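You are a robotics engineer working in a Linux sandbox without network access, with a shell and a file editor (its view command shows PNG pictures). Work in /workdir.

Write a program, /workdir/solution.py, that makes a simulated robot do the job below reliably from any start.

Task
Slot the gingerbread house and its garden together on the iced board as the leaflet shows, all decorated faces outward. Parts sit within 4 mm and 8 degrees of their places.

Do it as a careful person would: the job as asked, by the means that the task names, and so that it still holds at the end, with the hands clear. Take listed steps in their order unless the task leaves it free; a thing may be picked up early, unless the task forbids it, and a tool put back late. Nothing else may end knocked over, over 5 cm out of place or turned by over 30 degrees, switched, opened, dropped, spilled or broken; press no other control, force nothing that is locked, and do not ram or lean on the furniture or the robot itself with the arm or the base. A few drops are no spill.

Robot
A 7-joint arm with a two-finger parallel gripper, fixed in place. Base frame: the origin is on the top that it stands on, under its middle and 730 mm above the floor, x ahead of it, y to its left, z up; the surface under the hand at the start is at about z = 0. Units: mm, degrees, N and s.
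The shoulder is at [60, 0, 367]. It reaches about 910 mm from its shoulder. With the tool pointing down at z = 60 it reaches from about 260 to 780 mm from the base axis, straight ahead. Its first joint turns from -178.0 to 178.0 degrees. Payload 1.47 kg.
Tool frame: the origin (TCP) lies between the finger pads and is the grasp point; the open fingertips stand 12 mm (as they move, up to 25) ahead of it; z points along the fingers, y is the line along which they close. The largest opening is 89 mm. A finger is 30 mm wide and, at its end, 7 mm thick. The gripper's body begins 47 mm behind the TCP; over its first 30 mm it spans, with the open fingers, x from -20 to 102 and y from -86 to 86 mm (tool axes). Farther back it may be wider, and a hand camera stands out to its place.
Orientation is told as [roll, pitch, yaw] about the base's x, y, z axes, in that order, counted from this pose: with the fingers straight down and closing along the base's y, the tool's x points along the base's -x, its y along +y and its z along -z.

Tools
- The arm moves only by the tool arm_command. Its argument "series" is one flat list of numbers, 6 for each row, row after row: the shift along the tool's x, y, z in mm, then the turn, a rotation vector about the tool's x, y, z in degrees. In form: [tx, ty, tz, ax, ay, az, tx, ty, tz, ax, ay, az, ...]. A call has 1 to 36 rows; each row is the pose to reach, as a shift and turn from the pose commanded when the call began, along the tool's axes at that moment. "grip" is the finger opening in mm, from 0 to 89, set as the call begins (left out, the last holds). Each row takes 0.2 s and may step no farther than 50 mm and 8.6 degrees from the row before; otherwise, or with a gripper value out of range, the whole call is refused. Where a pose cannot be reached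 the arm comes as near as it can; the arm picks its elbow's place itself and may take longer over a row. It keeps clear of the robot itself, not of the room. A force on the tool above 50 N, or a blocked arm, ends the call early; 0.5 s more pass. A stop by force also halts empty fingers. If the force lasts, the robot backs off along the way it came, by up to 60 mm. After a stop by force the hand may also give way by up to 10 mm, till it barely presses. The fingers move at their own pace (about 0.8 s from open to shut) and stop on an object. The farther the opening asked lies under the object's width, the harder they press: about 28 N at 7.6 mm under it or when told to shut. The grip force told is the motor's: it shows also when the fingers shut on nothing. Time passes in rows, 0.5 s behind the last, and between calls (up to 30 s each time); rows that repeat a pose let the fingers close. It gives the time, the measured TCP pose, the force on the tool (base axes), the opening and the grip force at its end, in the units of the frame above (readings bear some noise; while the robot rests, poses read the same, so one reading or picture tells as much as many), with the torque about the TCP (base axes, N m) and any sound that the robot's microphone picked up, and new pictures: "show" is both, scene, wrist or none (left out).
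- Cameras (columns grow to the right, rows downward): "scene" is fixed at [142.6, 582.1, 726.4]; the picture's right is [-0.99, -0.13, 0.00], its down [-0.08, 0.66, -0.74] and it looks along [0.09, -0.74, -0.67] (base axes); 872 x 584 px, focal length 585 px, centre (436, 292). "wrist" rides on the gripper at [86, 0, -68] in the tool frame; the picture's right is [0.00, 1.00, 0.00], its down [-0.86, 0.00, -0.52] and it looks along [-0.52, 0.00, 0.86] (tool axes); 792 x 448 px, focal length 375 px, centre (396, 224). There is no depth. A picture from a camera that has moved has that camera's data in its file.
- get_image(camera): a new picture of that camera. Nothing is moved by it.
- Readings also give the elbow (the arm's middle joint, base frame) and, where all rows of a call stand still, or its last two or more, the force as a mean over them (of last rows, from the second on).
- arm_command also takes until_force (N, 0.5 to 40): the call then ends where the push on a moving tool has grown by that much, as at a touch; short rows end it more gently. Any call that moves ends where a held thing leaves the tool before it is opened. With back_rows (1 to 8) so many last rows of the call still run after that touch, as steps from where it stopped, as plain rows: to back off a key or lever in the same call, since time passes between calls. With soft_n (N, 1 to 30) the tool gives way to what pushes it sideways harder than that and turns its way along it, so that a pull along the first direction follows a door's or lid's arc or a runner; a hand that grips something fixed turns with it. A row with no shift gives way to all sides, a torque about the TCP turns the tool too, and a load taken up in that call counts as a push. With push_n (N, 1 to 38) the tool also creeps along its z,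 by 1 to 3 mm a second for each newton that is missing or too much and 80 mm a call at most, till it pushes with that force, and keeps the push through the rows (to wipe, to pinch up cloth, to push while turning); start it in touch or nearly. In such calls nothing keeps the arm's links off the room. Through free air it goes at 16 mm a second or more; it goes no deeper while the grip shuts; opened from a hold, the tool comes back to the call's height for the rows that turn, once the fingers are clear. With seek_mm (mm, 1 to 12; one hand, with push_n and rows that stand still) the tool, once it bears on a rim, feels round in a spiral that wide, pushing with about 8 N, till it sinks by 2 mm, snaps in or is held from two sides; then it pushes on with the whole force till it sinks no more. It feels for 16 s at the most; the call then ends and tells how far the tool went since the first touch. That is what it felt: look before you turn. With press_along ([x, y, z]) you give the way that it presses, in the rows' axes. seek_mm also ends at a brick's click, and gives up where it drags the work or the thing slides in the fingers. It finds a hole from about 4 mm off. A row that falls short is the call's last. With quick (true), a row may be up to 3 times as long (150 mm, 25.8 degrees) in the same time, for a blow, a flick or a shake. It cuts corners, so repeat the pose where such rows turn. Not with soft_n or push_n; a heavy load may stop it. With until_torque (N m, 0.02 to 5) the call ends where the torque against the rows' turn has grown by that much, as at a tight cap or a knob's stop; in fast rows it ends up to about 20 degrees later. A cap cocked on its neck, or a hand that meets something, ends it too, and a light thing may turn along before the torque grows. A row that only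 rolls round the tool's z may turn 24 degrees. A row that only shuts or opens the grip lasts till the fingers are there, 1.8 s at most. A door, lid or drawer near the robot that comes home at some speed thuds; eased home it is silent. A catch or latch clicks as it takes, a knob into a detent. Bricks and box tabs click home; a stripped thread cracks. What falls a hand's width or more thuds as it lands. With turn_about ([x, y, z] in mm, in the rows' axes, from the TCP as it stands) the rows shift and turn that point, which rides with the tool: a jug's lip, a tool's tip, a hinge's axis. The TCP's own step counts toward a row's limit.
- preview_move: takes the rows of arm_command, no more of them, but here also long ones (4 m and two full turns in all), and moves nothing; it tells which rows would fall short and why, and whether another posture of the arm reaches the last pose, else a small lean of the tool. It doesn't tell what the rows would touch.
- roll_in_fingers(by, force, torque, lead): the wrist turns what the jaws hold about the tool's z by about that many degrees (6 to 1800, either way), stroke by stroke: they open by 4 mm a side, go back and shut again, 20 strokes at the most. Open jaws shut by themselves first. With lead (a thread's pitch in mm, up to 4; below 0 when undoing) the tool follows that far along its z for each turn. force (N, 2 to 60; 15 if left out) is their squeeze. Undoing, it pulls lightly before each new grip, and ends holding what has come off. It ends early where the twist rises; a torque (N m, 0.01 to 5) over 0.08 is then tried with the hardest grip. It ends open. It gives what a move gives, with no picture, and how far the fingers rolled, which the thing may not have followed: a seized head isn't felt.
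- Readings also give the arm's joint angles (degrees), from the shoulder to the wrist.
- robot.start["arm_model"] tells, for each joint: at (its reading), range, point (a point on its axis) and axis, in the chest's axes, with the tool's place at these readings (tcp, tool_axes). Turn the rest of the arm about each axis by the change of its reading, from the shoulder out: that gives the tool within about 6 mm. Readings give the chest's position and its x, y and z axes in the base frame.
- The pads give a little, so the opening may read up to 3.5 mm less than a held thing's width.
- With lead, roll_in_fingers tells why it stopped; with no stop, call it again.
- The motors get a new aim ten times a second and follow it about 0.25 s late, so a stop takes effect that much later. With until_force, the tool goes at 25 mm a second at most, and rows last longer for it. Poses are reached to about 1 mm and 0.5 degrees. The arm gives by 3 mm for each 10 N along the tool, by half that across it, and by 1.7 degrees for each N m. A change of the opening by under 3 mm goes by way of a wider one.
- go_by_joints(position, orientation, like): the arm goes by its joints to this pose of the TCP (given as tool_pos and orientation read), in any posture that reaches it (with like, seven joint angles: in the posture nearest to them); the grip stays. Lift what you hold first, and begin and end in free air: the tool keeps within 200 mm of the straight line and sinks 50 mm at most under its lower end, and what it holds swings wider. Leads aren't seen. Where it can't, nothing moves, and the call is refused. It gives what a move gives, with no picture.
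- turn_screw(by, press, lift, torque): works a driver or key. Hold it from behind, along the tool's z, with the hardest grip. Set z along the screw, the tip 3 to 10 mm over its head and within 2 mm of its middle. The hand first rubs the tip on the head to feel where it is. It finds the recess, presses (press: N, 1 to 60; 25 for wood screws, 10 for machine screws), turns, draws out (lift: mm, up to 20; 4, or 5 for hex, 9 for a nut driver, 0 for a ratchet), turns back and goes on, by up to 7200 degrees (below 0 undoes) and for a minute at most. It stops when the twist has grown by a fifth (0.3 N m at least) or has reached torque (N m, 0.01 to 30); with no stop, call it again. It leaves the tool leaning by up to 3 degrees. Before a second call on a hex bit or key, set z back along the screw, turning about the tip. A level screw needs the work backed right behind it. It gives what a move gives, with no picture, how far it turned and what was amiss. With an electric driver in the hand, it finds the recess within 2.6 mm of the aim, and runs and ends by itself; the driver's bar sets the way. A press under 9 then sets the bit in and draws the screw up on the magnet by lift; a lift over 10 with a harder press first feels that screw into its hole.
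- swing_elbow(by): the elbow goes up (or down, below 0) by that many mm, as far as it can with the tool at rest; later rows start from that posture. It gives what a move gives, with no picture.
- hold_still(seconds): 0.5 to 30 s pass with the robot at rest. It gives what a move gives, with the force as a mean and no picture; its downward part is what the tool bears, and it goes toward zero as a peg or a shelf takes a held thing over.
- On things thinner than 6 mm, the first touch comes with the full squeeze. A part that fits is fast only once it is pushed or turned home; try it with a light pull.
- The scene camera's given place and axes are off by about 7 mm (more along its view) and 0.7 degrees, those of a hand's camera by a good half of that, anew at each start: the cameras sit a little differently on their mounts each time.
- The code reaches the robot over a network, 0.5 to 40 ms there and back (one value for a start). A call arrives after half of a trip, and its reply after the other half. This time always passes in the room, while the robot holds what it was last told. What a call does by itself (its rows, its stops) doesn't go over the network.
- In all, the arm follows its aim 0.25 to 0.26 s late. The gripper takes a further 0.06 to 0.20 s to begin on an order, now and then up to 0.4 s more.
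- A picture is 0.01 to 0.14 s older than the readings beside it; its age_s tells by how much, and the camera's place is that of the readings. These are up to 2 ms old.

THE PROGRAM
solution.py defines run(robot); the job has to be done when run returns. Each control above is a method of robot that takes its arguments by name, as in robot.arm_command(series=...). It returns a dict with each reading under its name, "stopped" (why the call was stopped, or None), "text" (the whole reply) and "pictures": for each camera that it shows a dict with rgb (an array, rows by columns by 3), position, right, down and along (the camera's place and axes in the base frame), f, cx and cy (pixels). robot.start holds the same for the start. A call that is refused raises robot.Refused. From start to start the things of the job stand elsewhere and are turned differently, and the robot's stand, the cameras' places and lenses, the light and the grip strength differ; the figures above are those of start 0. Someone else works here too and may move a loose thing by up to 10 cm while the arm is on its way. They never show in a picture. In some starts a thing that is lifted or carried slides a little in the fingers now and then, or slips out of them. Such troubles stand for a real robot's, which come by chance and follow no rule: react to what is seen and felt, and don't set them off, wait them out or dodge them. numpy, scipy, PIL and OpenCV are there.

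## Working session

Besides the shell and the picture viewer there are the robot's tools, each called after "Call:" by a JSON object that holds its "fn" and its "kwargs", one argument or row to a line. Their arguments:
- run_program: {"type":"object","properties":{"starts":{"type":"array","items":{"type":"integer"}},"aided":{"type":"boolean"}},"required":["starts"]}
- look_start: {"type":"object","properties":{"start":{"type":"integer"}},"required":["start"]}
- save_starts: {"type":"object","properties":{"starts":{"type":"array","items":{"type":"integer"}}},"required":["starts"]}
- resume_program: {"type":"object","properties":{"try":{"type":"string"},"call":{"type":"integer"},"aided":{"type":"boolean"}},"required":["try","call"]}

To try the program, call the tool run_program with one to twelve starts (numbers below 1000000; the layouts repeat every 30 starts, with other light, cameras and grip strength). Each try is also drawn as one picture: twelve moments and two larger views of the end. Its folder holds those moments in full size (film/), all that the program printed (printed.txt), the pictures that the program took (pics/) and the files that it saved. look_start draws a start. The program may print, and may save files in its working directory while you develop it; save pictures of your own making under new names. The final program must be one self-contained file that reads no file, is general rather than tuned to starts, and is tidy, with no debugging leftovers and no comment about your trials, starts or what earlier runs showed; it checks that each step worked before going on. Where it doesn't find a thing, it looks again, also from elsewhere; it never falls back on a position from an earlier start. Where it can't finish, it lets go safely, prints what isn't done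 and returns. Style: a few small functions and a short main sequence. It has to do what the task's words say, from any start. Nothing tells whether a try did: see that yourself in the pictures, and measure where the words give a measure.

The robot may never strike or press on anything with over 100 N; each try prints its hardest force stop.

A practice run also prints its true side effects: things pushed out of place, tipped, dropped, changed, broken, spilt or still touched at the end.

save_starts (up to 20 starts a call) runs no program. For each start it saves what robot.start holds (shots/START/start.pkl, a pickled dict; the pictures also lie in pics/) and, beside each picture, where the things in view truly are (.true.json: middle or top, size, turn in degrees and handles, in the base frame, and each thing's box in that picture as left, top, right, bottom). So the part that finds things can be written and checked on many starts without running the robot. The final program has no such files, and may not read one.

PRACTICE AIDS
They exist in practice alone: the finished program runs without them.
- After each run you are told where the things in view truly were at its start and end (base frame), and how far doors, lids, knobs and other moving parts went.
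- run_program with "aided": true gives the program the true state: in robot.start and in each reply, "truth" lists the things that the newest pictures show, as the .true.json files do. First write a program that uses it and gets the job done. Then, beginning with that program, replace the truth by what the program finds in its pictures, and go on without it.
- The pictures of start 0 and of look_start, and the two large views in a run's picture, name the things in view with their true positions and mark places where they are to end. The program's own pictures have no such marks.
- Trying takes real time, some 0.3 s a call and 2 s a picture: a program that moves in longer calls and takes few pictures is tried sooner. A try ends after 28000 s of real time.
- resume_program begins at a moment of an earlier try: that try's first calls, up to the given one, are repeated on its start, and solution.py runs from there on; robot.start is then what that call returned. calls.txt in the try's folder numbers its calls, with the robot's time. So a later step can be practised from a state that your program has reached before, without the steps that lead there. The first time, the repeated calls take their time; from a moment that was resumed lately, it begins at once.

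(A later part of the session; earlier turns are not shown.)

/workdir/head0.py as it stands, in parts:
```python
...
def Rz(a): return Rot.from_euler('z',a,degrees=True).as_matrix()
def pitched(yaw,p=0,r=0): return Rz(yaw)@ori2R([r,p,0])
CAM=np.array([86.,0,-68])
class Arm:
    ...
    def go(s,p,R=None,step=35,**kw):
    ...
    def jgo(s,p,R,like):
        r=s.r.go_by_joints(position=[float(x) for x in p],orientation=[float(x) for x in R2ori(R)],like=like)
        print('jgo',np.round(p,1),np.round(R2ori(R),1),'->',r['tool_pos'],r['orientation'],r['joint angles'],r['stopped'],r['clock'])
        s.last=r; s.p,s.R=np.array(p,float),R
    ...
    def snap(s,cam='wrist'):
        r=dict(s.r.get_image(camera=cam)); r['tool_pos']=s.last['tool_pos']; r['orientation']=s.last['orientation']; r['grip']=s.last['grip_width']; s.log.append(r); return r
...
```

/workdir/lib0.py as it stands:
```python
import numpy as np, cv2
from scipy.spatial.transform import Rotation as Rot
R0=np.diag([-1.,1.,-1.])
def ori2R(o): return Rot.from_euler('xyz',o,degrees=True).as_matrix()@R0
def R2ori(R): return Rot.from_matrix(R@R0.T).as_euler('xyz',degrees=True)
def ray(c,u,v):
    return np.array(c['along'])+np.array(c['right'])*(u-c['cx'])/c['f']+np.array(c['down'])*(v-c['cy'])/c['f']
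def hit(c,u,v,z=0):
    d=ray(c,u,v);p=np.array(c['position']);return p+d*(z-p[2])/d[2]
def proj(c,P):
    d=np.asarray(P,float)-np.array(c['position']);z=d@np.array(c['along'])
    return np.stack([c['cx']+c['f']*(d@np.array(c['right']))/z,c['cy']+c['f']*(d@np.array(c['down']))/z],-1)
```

View /workdir/v/a.png

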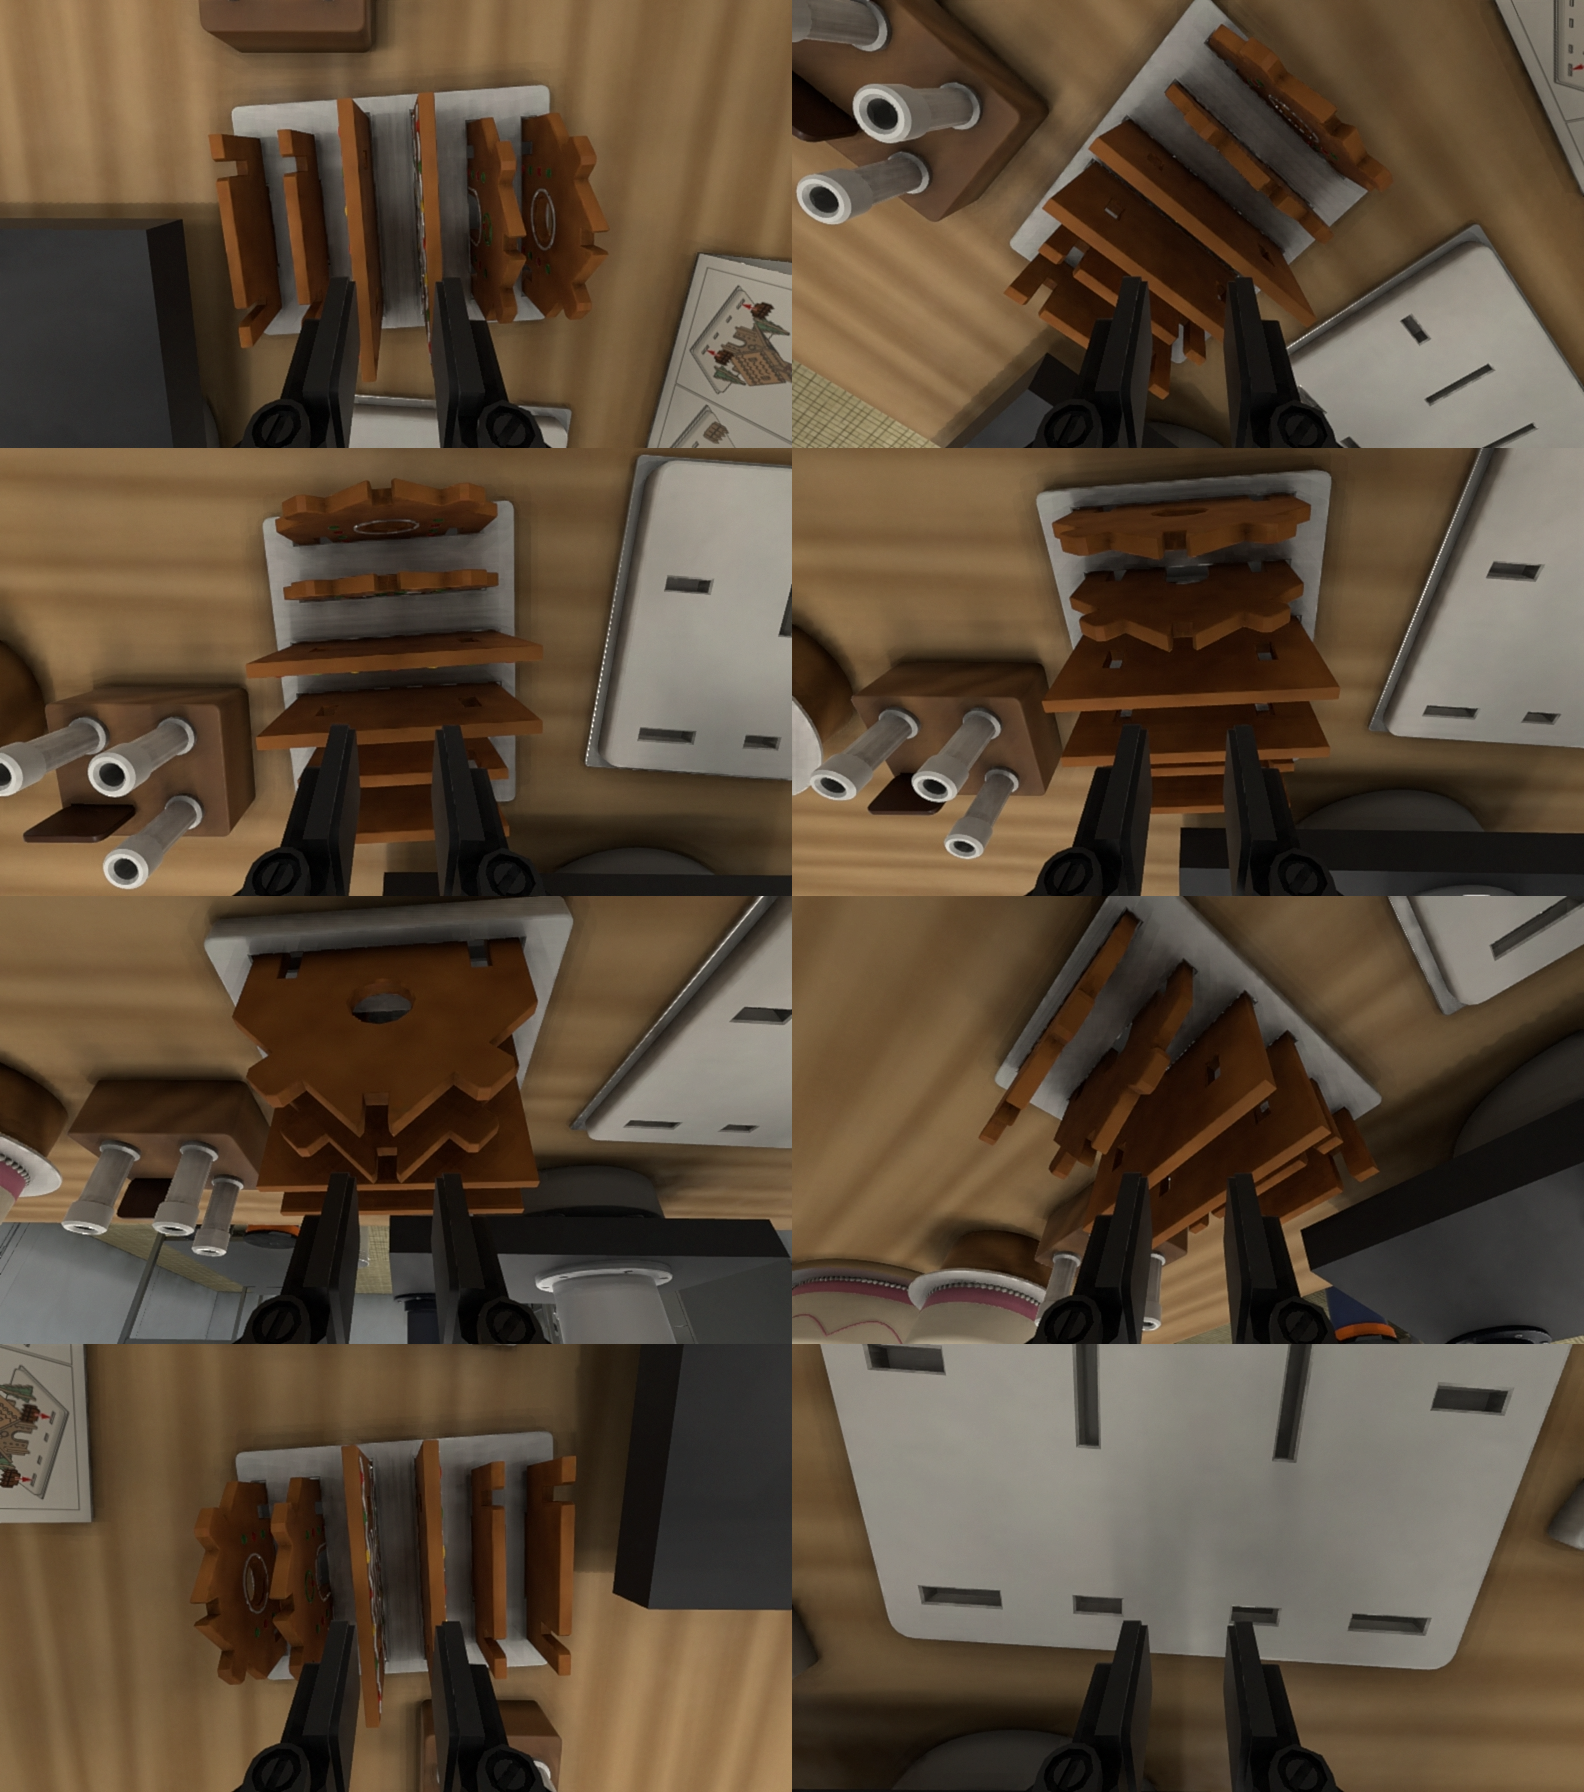

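```bash
cd /workdir; python3 -c "
import pickle,cv2,numpy as np
from lib0 import *
L=pickle.load(open('runs/005_start0/log.pkl','rb'))
out=[]
for i in (19,21,23,25):
    l=L[i];c=l['pictures']['scene'];R=ori2R(l['orientation']);p=np.array(l['tool_pos'])
    s=3; a,b=np.meshgrid(np.arange(-110*s,130*s)/s,np.arange(-220*s,40*s)/s)
    ax=R[:,1] if i<25 else R[:,0]
    P=p+a[...,None]*ax+b[...,None]*R[:,2]
    uv=proj(c,P).astype(np.float32)
    im=cv2.remap(c['rgb'][:,:,::-1].copy(),uv[...,0],uv[...,1],cv2.INTER_CUBIC)
    im=(255*(im/255.)**.6).astype(np.uint8)
    for k in range(-100,130,20): cv2.line(im,((k+110)*s,0),((k+110)*s,12),(0,255,255)); cv2.putText(im,str(k),((k+110)*s-10,25),0,.35,(0,255,255))
    for k in range(-220,40,20):
        cv2.putText(im,str(k),(0,(k+220)*s+4),0,.35,(0,255,255))
        for j in range(-100,130,20): cv2.circle(im,((j+110)*s,(k+220)*s),1,(0,0,255),-1)
    out.append(im)
cv2.imwrite('v/a.png',np.vstack([np.hstack(out[:2]),np.hstack(out[2:])]))
"
```

```text
(no output)
```

View /workdir/v/a.png

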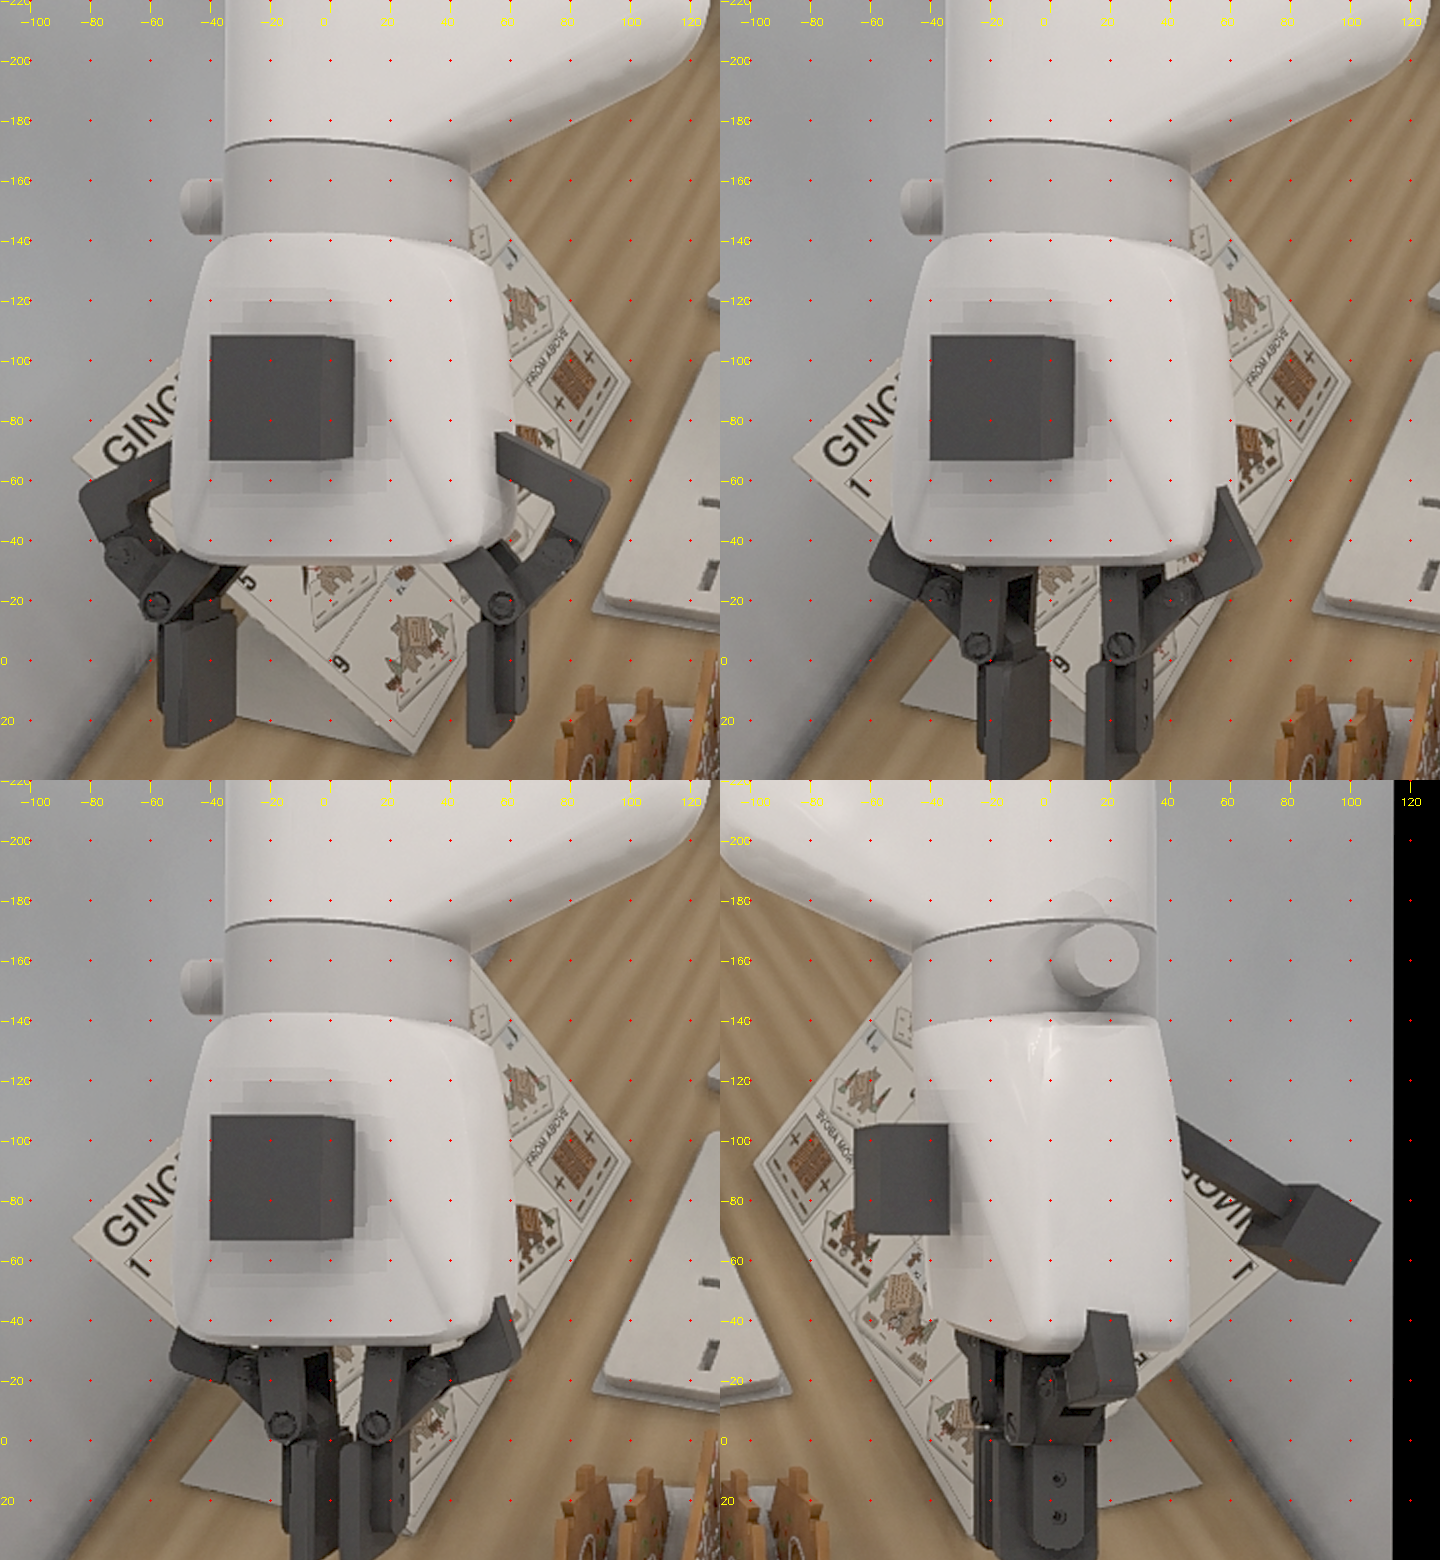

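```bash
cd /workdir; cat > t1.py <<'EOF'
import pickle,cv2,numpy as np
from lib0 import *
L=pickle.load(open('runs/005_start0/log.pkl','rb'))
yaw=np.radians(-94);ex=np.array([np.cos(yaw),np.sin(yaw),0]);ey=np.array([-np.sin(yaw),np.cos(yaw),0]);O=np.array([292,-118,19.])
out=[]
for i,l in enumerate(L[:19]):
    c=l['pictures']['wrist'];R=ori2R(l['orientation']);p=np.array(l['tool_pos'])
    Rc=np.stack([c['right'],c['down'],c['along']],1)
    print(i,np.round(R.T@(np.array(c['position'])-p),2),np.round(R.T@Rc,4).ravel(),c['f'],c['age_s'])
    if i in (0,3,8,9):
        s=2.4; a,b=np.meshgrid(np.arange(-180*s,180*s)/s,-np.arange(-130*s,130*s)/s)
        uv=proj(c,O+a[...,None]*ex+b[...,None]*ey).astype(np.float32)
        im=cv2.remap(c['rgb'][:,:,::-1].copy(),uv[...,0],uv[...,1],cv2.INTER_CUBIC)
        im=(255*(im/255.)**.7).astype(np.uint8)
        for k in range(-180,180,20):
            cv2.putText(im,str(k),(int((k+180)*s)-10,12),0,.35,(0,255,255))
            for j in range(-120,130,20): cv2.circle(im,(int((k+180)*s),int((130-j)*s)),1,(0,0,255),-1);cv2.putText(im,str(j),(0,int((130-j)*s)+4),0,.35,(0,255,255))
        out.append(im)
cv2.imwrite('v/a.png',np.vstack([np.hstack(out[:2]),np.hstack(out[2:])]))
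print(L[0]['pictures']['wrist']['position'],L[0]['pictures']['wrist']['right'])
EOF
python3 t1.py
```

```text
0 [ 86.86  -0.11 -67.5 ] [ 1.600e-03 -8.553e-01 -5.182e-01  1.000e+00  1.500e-03  4.000e-04
  4.000e-04 -5.182e-01  8.553e-01] 374.6 0.07
1 [ 86.57   0.39 -67.58] [ 5.000e-04 -8.555e-01 -5.179e-01  1.000e+00  1.100e-03 -6.000e-04
  1.000e-03 -5.178e-01  8.555e-01] 374.6 0.064
2 [ 8.64e+01 -3.00e-02 -6.77e+01] [ 0.0012 -0.8557 -0.5175  1.      0.002  -0.0011  0.002  -0.5175  0.8558] 374.6 0.092
3 [ 86.39   0.39 -67.33] [ 0.0014 -0.8551 -0.5182  1.      0.0027 -0.0018  0.0029 -0.5182  0.8551] 374.6 0.091
4 [ 86.31   0.16 -67.45] [ 1.000e-04 -8.565e-01 -5.162e-01  1.000e+00  8.000e-04 -1.200e-03
  1.400e-03 -5.161e-01  8.566e-01] 374.6 0.075
5 [ 86.41   0.18 -67.84] [ 8.000e-04 -8.570e-01 -5.154e-01  1.000e+00  1.500e-03 -8.000e-04
  1.500e-03 -5.154e-01  8.570e-01] 374.6 0.069
6 [ 86.28   0.23 -67.29] [ 1.900e-03 -8.558e-01 -5.173e-01  1.000e+00  2.500e-03 -3.000e-04
  1.600e-03 -5.174e-01  8.558e-01] 374.6 0.093
7 [ 86.34   0.42 -67.76] [ 1.400e-03 -8.562e-01 -5.167e-01  1.000e+00  2.000e-03 -7.000e-04
  1.600e-03 -5.167e-01  8.562e-01] 374.6 0.093
8 [ 86.4    0.12 -67.55] [ 1.300e-03 -8.559e-01 -5.172e-01  1.000e+00  1.800e-03 -5.000e-04
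  1.400e-03 -5.172e-01  8.559e-01] 374.6 0.094
9 [ 86.29   0.32 -67.24] [ 1.400e-03 -8.552e-01 -5.183e-01  1.000e+00  2.000e-03 -5.000e-04
  1.400e-03 -5.183e-01  8.552e-01] 374.6 0.085
10 [ 8.643e+01 -2.000e-02 -6.760e+01] [ 1.300e-03 -8.556e-01 -5.177e-01  1.000e+00  1.800e-03 -5.000e-04
  1.400e-03 -5.177e-01  8.556e-01] 374.6 0.079
11 [ 86.55   0.34 -67.6 ] [ 0.0014 -0.8555 -0.5177  1.      0.0024 -0.0012  0.0024 -0.5177  0.8555] 374.6 0.087
12 [ 86.09  -0.3  -67.63] [ 8.000e-04 -8.569e-01 -5.157e-01  1.000e+00  9.000e-04 -0.000e+00
  5.000e-04 -5.157e-01  8.569e-01] 374.6 0.064
13 [ 86.23   0.1  -67.98] [ 1.000e-03 -8.561e-01 -5.167e-01  1.000e+00  1.700e-03 -9.000e-04
  1.600e-03 -5.168e-01  8.562e-01] 374.6 0.081
14 [ 86.39   0.42 -67.52] [ 9.000e-04 -8.555e-01 -5.177e-01  1.000e+00  2.300e-03 -1.900e-03
  2.800e-03 -5.177e-01  8.555e-01] 374.6 0.075
15 [ 8.664e+01  8.000e-02 -6.750e+01] [ 2.300e-03 -8.554e-01 -5.179e-01  1.000e+00  2.400e-03  4.000e-04
  9.000e-04 -5.179e-01  8.554e-01] 374.6 0.076
16 [ 86.56   0.25 -67.59] [ 2.200e-03 -8.556e-01 -5.176e-01  1.000e+00  2.300e-03  5.000e-04
  8.000e-04 -5.176e-01  8.556e-01] 374.6 0.081
17 [ 86.72   0.28 -67.69] [ 1.900e-03 -8.553e-01 -5.182e-01  1.000e+00  2.000e-03  3.000e-04
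  8.000e-04 -5.182e-01  8.553e-01] 374.6 0.065
18 [ 86.4    0.26 -67.52] [ 1.500e-03 -8.555e-01 -5.179e-01  1.000e+00  9.000e-04  1.300e-03
 -7.000e-04 -5.179e-01  8.555e-01] 374.6 0.075
[ 292.2 -227.7  297.7] [-1.0e+00  4.0e-04  1.6e-03]
```

View /workdir/v/a.png

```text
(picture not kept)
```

```bash
cd /workdir; cat > kin.py <<'EOF'
import numpy as np, pickle
from scipy.spatial.transform import Rotation as Rot
from lib0 import *
def rotm(a,t):
    K=np.array([[0,-a[2],a[1]],[a[2],0,-a[0]],[-a[1],a[0],0]]);return np.eye(3)+np.sin(t)*K+(1-np.cos(t))*K@K
class Kin:
    def __init__(s,start):
        m=start['arm_model'];s.at=np.array(m['at']);s.lim=np.array(m['range']);c=np.array(start['chest position'])
        s.pt=np.array(m['point'])+c;s.ax=np.array(m['axis']);s.ax/=np.linalg.norm(s.ax,axis=1)[:,None];s.tcp=np.array(m['tcp'])+c;s.R=np.array(m['tool_axes']).T
    def fk(s,q):
        R=np.eye(3);t=np.zeros(3);P=[];A=[]
        for i in range(7):
            P.append(R@s.pt[i]+t);A.append(R@s.ax[i])
            r=rotm(s.ax[i],np.radians(q[i]-s.at[i]));t=t+R@(s.pt[i]-r@s.pt[i]);R=R@r
        return R@s.tcp+t,R@s.R,np.array(P),np.array(A)
    def ik(s,p,R,q0,n=100):
        q=np.array(q0,float)
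        for _ in range(n):
            pp,RR,P,A=s.fk(q);e=np.r_[p-pp,200*Rot.from_matrix(R@RR.T).as_rotvec()]
            if np.linalg.norm(e)<.05: break
            J=np.vstack([np.cross(A,pp-P).T,200*A.T]);dq=np.degrees(J.T@np.linalg.solve(J@J.T+100*np.eye(6),e))
            q=np.clip(q+dq*min(1,15/abs(dq).max()),s.lim[:,0]+1,s.lim[:,1]-1)
        return q,np.linalg.norm(e)
if __name__=='__main__':
    k=Kin(pickle.load(open('shots/0/start.pkl','rb')))
    np.set_printoptions(precision=1,suppress=True,linewidth=150)
    for q in ([0,0,0,0,0,0,0],[0,0,0,90,0,0,0],[0,0,0,181,0,0,0],[2.4,-77.3,-92.1,180.8,-93.0,67.5,3.4],[95.0,-17.4,-42.7,117.1,-12.1,76.1,146.7]):
        p,R,P,A=k.fk(q);print(q,p,R2ori(R),'elbow',P[3],'wrist',P[4])
    for r in (115,150,250,400,500):
      for z in (80,200,320):
        q,e=k.ik(np.array([60+r,0,z]),ori2R([0,0,90]),[-30,-20,30,150,-160,-30,-90]);print(r,z,q,round(e,2),k.fk(q)[2][3:5].ravel())
EOF
python3 kin.py
```

```text
[0, 0, 0, 0, 0, 0, 0] [ -41.    -0.1 1249.4] [-180.    0.   -0.] elbow [112.4  -0.  660.1] wrist [  35.     0.  1002.6]
[0, 0, 0, 90, 0, 0, 0] [701.7  -0.1 813.5] [  33.7   90.  -146.3] elbow [112.4  -0.  660.1] wrist [454.9   0.  737.5]
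[0, 0, 0, 181, 0, 0, 0] [255.5  -0.1  68.2] [  -0.   -1. -180.] elbow [112.4  -0.  660.1] wrist [183.9   0.  316.3]
[2.4, -77.3, -92.1, 180.8, -93.0, 67.5, 3.4] [ 230.3 -119.   121.3] [   0.1    9.8 -179.9] elbow [-224.   -64.5  429.6] wrist [ 113.3 -123.   351.5]
[95.0, -17.4, -42.7, 117.1, -12.1, 76.1, 146.7] [348.8 299.7 403.1] [-0.1 -0.  89.9] elbow [ 99.8 -47.5 658.2] wrist [306.6 236.2 649.9]
115 80 [   9.2    3.4  -12.9  169.3 -174.    -7.4  -99.6] 0.05 [129.6  -0.7 656.5 249.9 -12.8 326.8]
115 200 [ -23.   -30.7   14.5  167.3 -169.2  -43.1 -108.4] 0.04 [-32.2  53.4 645.  247.1 -24.1 446.8]
115 320 [ -22.5  -43.3   10.7  153.6 -172.2  -69.3 -107.5] 0.0 [-87.2  71.6 615.8 247.5 -23.  566.8]
150 80 [   5.1    7.5   -7.9  162.6 -174.   -10.   -98.6] 0.05 [150.1   0.8 650.7 285.1 -11.5 326.8]
150 200 [ -25.1  -22.    18.6  160.9 -169.4  -40.6 -105.9] 0.03 [  9.2  42.3 657.3 283.  -21.  446.8]
150 320 [ -24.6  -35.2   14.2  148.5 -171.1  -66.1 -106.5] 0.0 [-50.4  64.7 635.8 282.8 -21.7 566.8]
250 80 [   4.1   18.9   -5.8  142.8 -174.   -18.4  -97.1] 0.05 [204.3   4.9 627.3 385.4  -9.5 326.8]
250 200 [ -43.6   -1.3   43.   141.1 -174.   -39.8  -91.7] 23.83 [107.7   3.8 660.8 386.4  -2.5 447.3]
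250 320 [ -32.1  -14.1   26.6  131.4 -172.8  -61.5  -99.6] 0.0 [ 50.3  33.7 662.6 384.9 -12.7 566.8]
400 80 [   3.7   37.6   -5.5  108.5 -174.   -34.1  -95.6] 0.04 [280.1   9.3 567.1 535.6  -7.5 326.8]
400 200 [   8.4   24.3  -11.   107.2 -174.   -49.1  -95.6] 0.04 [227.1  14.5 612.9 535.6  -7.5 446.8]
400 320 [  15.2   16.7  -19.1   97.8 -174.   -66.4  -95.6] 0.5 [191.8  17.9 633.3 535.6  -7.5 566.8]
500 80 [   3.    54.3   -5.5   77.4 -174.   -48.6  -94.2] 0.05 [328.2   8.9 495.6 635.8  -5.7 326.8]
500 200 [   4.3   43.4   -7.6   75.8 -174.   -61.2  -94.2] 0.04 [298.8  10.8 544.3 635.8  -5.6 446.8]
500 320 [   4.7   39.1   -9.3   63.1 -174.   -78.2  -93.8] 0.05 [285.    9.9 561.5 635.8  -5.1 566.8]
```

```bash
cd /workdir; cat head0.py > solution.py; cat >> solution.py <<'EOF'
import re,time
def probe(a,y,z,R,x0=250):
    rows=[]
    for i in range(35):
        p=np.array([x0-4*i,y,z]); rows+=list(a.R.T@(p-a.p))+list(Rot.from_matrix(a.R.T@R).as_rotvec(degrees=True))
    t=a.r.preview_move(series=[float(v) for v in rows])['text']
    m=re.search(r'row (\d+)',t)
    if not m: return 'all'
    why=re.search(r'\(row \d+: ([^;]*)',t).group(1)
    return '%d%s'%(x0-4*(int(m.group(1))-2),'' if 'body' in why else '('+why+')')
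def run(robot):
    a=Arm(robot)
    a.go([380,-150,330],grip=8)
    for yaw,j7 in ((90,-95),(-90,85),(180,-165)):
        a.jgo([280,0,220],pitched(yaw),[-25,-15,20,155,-165,-40,j7])
        for y in (0,-60,-130,120):
            t=time.time()
            print(yaw,y,[(z,probe(a,y,z,pitched(yaw))) for z in (60,90,120,150)],round(time.time()-t,1))
    a.jgo([280,0,220],pitched(90),[-25,-15,20,155,-165,-40,-95])
    for lean in (20,40,-20,-40):
        print('lean',lean,[(z,probe(a,0,z,pitched(90,lean))) for z in (60,90,120)])
    a.go([300,-100,220]); a.jgo([380,-100,250],pitched(180),[-25,-10,0,130,0,50,-25])
    a.go([360,-310,120],grip=0); a.go([360,-310,33])
    a.go([360,-270,33],step=3,until_force=12); print(a.last['text'])
    a.go(a.p+[0,-5,0]); a.go(a.p+[0,0,150])
EOF
```

```text
(no output)
```

Call:
{"fn": "run_program", "kwargs": {
  "starts": [0]
}}

```text
start 0: the program ran to its end; ended at 38 s after 72 calls; force stops 0; side effects: none; picture: runs/006_start0/film.png
truly, at the start (base frame, mm): iced board middle [292.0, -118.0, 10.0], turned -94.0 degrees; ridge biscuit middle [357.0, -483.0, 36.0], turned -110.0 degrees; door gable middle [327.0, 212.0, 63.0], turned -86.0 degrees; window gable middle [366.0, 214.0, 63.0], turned -86.0 degrees; chimney biscuit middle [192.0, -513.0, 36.0], turned -110.0 degrees; gingerbread man middle [296.0, -371.0, 44.0], turned -110.0 degrees; snowman biscuit middle [267.0, -450.0, 45.0], turned -110.0 degrees; wall biscuit middle [171.0, 201.0, 43.0], turned -86.0 degrees; roof biscuit middle [249.0, 206.0, 56.0], turned -86.0 degrees; forked tree biscuit middle [237.0, -530.0, 47.0], turned -110.0 degrees; pointed tree biscuit middle [341.0, -387.0, 51.0], turned -110.0 degrees; fence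 biscuit middle [251.0, -354.0, 30.0], turned -110.0 degrees; wall biscuit middle [210.0, 204.0, 43.0], turned -86.0 degrees; roof biscuit middle [288.0, 209.0, 56.0], turned -86.0 degrees; forked tree biscuit middle [282.0, -547.0, 47.0], turned -110.0 degrees; pointed tree biscuit middle [312.0, -467.0, 51.0], turned -110.0 degrees
truly, at the end (base frame, mm): iced board middle [291.0, -108.0, 10.0], turned -92.0 degrees; ridge biscuit middle [357.0, -483.0, 36.0], turned -110.0 degrees; door gable middle [327.0, 212.0, 63.0], turned -86.0 degrees; window gable middle [366.0, 214.0, 63.0], turned -86.0 degrees; chimney biscuit middle [192.0, -513.0, 36.0], turned -110.0 degrees; gingerbread man middle [296.0, -371.0, 44.0], turned -110.0 degrees; snowman biscuit middle [267.0, -450.0, 45.0], turned -110.0 degrees; wall biscuit middle [171.0, 201.0, 43.0], turned -86.0 degrees; roof biscuit middle [249.0, 206.0, 56.0], turned -86.0 degrees; forked tree biscuit middle [237.0, -530.0, 47.0], turned -110.0 degrees; pointed tree biscuit middle [341.0, -387.0, 51.0], turned -110.0 degrees; fence biscuit middle [251.0, -354.0, 30.0], turned -110.0 degrees; wall biscuit middle [210.0, 204.0, 43.0], turned -86.0 degrees; roof biscuit middle [288.0, 209.0, 56.0], turned -86.0 degrees; forked tree biscuit middle [282.0, -547.0, 47.0], turned -110.0 degrees; pointed tree biscuit middle [312.0, -467.0, 51.0], turned -110.0 degrees
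'), (120, '182'), (150, '162(joint 2, 4 at its end (1 is at the shoulder))')] 2.7
180 120 [(60, '154'), (90, '174(joint 4 at its end (1 is at the shoulder))'), (120, '190'), (150, '174(joint 2, 4 at its end (1 is at the shoulder))')] 2.3
jgo [280   0 220] [ 0.  0. 90.] -> [279.9, -0.2, 220.3] [0.0, -0.2, 89.8] [-30.7, -10.3, 26.8, 146.2, -172.9, -43.3, -99.2] None 23.4
lean 20 [(60, '194'), (90, '198'), (120, '206')]
lean 40 [(60, '194'), (90, '198'), (120, '194')]
lean -20 [(60, '194'), (90, '198'), (120, '194')]
lean -40 [(60, '194'), (90, '198'), (120, '194')]
go [ 300. -100.  220.] [ 0.  0. 90.] -> [300.2, -99.1, 221.5] [0.0, -0.3, 89.9] [-82.7, -3.5, 57.9, 138.0, -175.4, -44.0, -118.0] None [-0.2, 0.6, -0.4] 8.3
jgo [ 380 -100  250] [  0.   0. 180.] -> [380.1, -99.3, 250.3] [0.0, 0.0, 179.9] [-12.1, -20.3, -5.1, 150.6, -2.3, 49.6, -15.3] None 28.8
go [ 360. -310.  120.] [  0.   0. 180.] -> [361.2, -311.0, 120.7] [-0.1, 0.0, 180.0] [-26.7, 16.6, -18.3, 136.5, 11.0, 28.3, -53.9] None [-0.3, 0.0, 0.2] 0.0
go [ 360. -310.   33.] [  0.   0. 180.] -> [360.3, -310.9, 34.0] [0.0, 0.0, 179.9] [-32.8, 31.4, -10.3, 134.1, 19.6, 15.9, -60.4] None [-0.2, -0.2, 0.1] 0.0
go [ 360. -270.   33.] [  0.   0. 180.] -> [361.8, -274.9, 36.1] [0.7, 0.4, 179.5] [-29.2, 28.6, -9.5, 139.7, 20.6, 12.1, -57.1] None [0.6, -7.7, 4.1] 0.0
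SHORT clock: 35.3
tool_pos: [361.8, -274.9, 36.1]
orientation: [0.7, 0.4, 179.5]
contact_force: [0.6, -7.7, 4.1]
ft_torque: [-0.11, 0.03, -0.06]
grip_width: 0.0
grip_force: 20.5
joint angles: [-29.2, 28.6, -9.5, 139.7, 20.6, 12.1, -57.1]
elbow: [219.3, -95.8, 602.8]
joints allow a turn about the tool's z of: [270.0, -180.0]
chest position: [-0.1, 0.0, 367.0]
chest axes: [[1.0, 0.0, 0.0], [0.0, 1.0, 0.0], [0.0, 0.0, 1.0]]
clock: 35.3
tool_pos: [361.8, -274.9, 36.1]
orientation: [0.7, 0.4, 179.5]
contact_force: [0.6, -7.7, 4.1]
ft_torque: [-0.11, 0.03, -0.06]
grip_width: 0.0
grip_force: 20.5
joint angles: [-29.2, 28.6, -9.5, 139.7, 20.6, 12.1, -57.1]
elbow: [219.3, -95.8, 602.8]
joints allow a turn about the tool's z of: [270.0, -180.0]
chest position: [-0.1, 0.0, 367.0]
chest axes: [[1.0, 0.0, 0.0], [0.0, 1.0, 0.0], [0.0, 0.0, 1.0]]
go [ 361.8 -279.9   36.1] [  0.7   0.4 179.5] -> [361.3, -275.6, 34.9] [0.0, 0.1, 179.9] [-29.8, 28.8, -9.3, 139.1, 20.4, 13.0, -57.7] None [1.5, 0.1, 7.0] 0.0
go [ 361.8 -279.9  186.1] [  0.7   0.4 179.5] -> [360.6, -276.8, 182.7] [0.1, 0.0, 180.0] [-20.4, 2.7, -22.1, 140.7, 1.7, 36.7, -43.8] None [-1.1, 0.3, 0.1] 0.0
```

```bash
cd /workdir; cat runs/006_start0/printed.txt | cut -c1-250
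```

```text
go [ 380. -150.  330.] [0. 0. 0.] -> [380.9, -148.9, 328.3] [-0.2, 0.1, -0.1] [-62.2, -27.2, 33.1, 138.4, 15.7, 65.7, 141.5] None [-0.3, 0.6, 0.2] 8.3
jgo [280   0 220] [ 0.  0. 90.] -> [280.0, 0.1, 220.2] [0.0, 0.2, 89.8] [-28.8, -10.2, 25.8, 146.1, -173.8, -43.2, -97.6] None 10.5
90 0 [(60, '214(joint 1 at its end (1 is at the shoulder))'), (90, '202'), (120, '234'), (150, '186')] 4.0
90 -60 [(60, '254(joint 1, 7 at its end (1 is at the shoulder))'), (90, '194'), (120, '222'), (150, '166')] 3.3
90 -130 [(60, '254(joint 1, 7 at its end (1 is at the shoulder))'), (90, '230(joint 1, 7 at its end (1 is at the shoulder))'), (120, '174'), (150, 'all')] 2.6
90 120 [(60, '194'), (90, '158'), (120, '186'), (150, '162')] 3.7
jgo [280   0 220] [  0.   0. -90.] -> [279.5, 0.1, 219.6] [-0.1, 0.0, -90.1] [-31.9, -10.4, 28.2, 146.2, -172.8, -43.3, 80.7] None 14.9
-90 0 [(60, '214(joint 1 at its end (1 is at the shoulder))'), (90, '202'), (120, '234'), (150, '186')] 3.7
-90 -60 [(60, '234'), (90, '194'), (120, '222'), (150, '170')] 3.5
-90 -130 [(60, '202'), (90, '158'), (120, '174'), (150, '138')] 3.3
-90 120 [(60, '194'), (90, '158'), (120, '186'), (150, '162')] 3.8
jgo [280   0 220] [  0.   0. 180.] -> [279.9, 0.5, 219.9] [0.3, -0.1, -180.0] [2.4, -47.0, -2.5, 172.9, -2.6, 54.2, 2.2] None 19.1
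180 0 [(60, '198'), (90, '226(joint 4 at its end (1 is at the shoulder))'), (120, '238'), (150, '226(joint 2, 4 at its end (1 is at the shoulder))')] 3.6
180 -60 [(60, '182'), (90, '218(joint 4 at its end (1 is at the shoulder))'), (120, '226'), (150, '214(joint 2, 4 at its end (1 is at the shoulder))')] 2.5
180 -130 [(60, '154'), (90, '166(joint 4 at its end (1 is at the shoulder))'), (120, '182'), (150, '162(joint 2, 4 at its end (1 is at the shoulder))')] 2.7
180 120 [(60, '154'), (90, '174(joint 4 at its end (1 is at the shoulder))'), (120, '190'), (150, '174(joint 2, 4 at its end (1 is at the shoulder))')] 2.3
jgo [280   0 220] [ 0.  0. 90.] -> [279.9, -0.2, 220.3] [0.0, -0.2, 89.8] [-30.7, -10.3, 26.8, 146.2, -172.9, -43.3, -99.2] None 23.4
lean 20 [(60, '194'), (90, '198'), (120, '206')]
lean 40 [(60, '194'), (90, '198'), (120, '194')]
lean -20 [(60, '194'), (90, '198'), (120, '194')]
lean -40 [(60, '194'), (90, '198'), (120, '194')]
go [ 300. -100.  220.] [ 0.  0. 90.] -> [300.2, -99.1, 221.5] [0.0, -0.3, 89.9] [-82.7, -3.5, 57.9, 138.0, -175.4, -44.0, -118.0] None [-0.2, 0.6, -0.4] 8.3
jgo [ 380 -100  250] [  0.   0. 180.] -> [380.1, -99.3, 250.3] [0.0, 0.0, 179.9] [-12.1, -20.3, -5.1, 150.6, -2.3, 49.6, -15.3] None 28.8
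go [ 360. -310.  120.] [  0.   0. 180.] -> [361.2, -311.0, 120.7] [-0.1, 0.0, 180.0] [-26.7, 16.6, -18.3, 136.5, 11.0, 28.3, -53.9] None [-0.3, 0.0, 0.2] 0.0
go [ 360. -310.   33.] [  0.   0. 180.] -> [360.3, -310.9, 34.0] [0.0, 0.0, 179.9] [-32.8, 31.4, -10.3, 134.1, 19.6, 15.9, -60.4] None [-0.2, -0.2, 0.1] 0.0
go [ 360. -270.   33.] [  0.   0. 180.] -> [361.8, -274.9, 36.1] [0.7, 0.4, 179.5] [-29.2, 28.6, -9.5, 139.7, 20.6, 12.1, -57.1] None [0.6, -7.7, 4.1] 0.0
SHORT clock: 35.3
tool_pos: [361.8, -274.9, 36.1]
orientation: [0.7, 0.4, 179.5]
contact_force: [0.6, -7.7, 4.1]
ft_torque: [-0.11, 0.03, -0.06]
grip_width: 0.0
grip_force: 20.5
joint angles: [-29.2, 28.6, -9.5, 139.7, 20.6, 12.1, -57.1]
elbow: [219.3, -95.8, 602.8]
joints allow a turn about the tool's z of: [270.0, -180.0]
chest position: [-0.1, 0.0, 367.0]
chest axes: [[1.0, 0.0, 0.0], [0.0, 1.0, 0.0], [0.0, 0.0, 1.0]]
clock: 35.3
tool_pos: [361.8, -274.9, 36.1]
orientation: [0.7, 0.4, 179.5]
contact_force: [0.6, -7.7, 4.1]
ft_torque: [-0.11, 0.03, -0.06]
grip_width: 0.0
grip_force: 20.5
joint angles: [-29.2, 28.6, -9.5, 139.7, 20.6, 12.1, -57.1]
elbow: [219.3, -95.8, 602.8]
joints allow a turn about the tool's z of: [270.0, -180.0]
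chest position: [-0.1, 0.0, 367.0]
chest axes: [[1.0, 0.0, 0.0], [0.0, 1.0, 0.0], [0.0, 0.0, 1.0]]
go [ 361.8 -279.9   36.1] [  0.7   0.4 179.5] -> [361.3, -275.6, 34.9] [0.0, 0.1, 179.9] [-29.8, 28.8, -9.3, 139.1, 20.4, 13.0, -57.7] None [1.5, 0.1, 7.0] 0.0
go [ 361.8 -279.9  186.1] [  0.7   0.4 179.5] -> [360.6, -276.8, 182.7] [0.1, 0.0, 180.0] [-20.4, 2.7, -22.1, 140.7, 1.7, 36.7, -43.8] None [-1.1, 0.3, 0.1] 0.0
```

```bash
cd /workdir; cat head0.py > solution.py; cat >> solution.py <<'EOF'
def run(robot):
    a=Arm(robot)
    a.go(a.p*[1,1,0]+[0,0,380])
    az0=np.degrees(np.arctan2(a.p[1],a.p[0]-60))
    order=(-45,0,45) if az0<0 else (45,0,-45)
    for i,az in enumerate(order):
        R=pitched(180+az,31); cam=np.array([60,0,0])+Rz(az)@[360,0,520]
        if i==0: a.jgo(cam-R@CAM,R,[az,0,0,110,0,100,0])
        else: a.go(cam-R@CAM,R)
        a.snap()
    pickle.dump(a.log,open('log.pkl','wb'))
EOF
```

```text
(no output)
```

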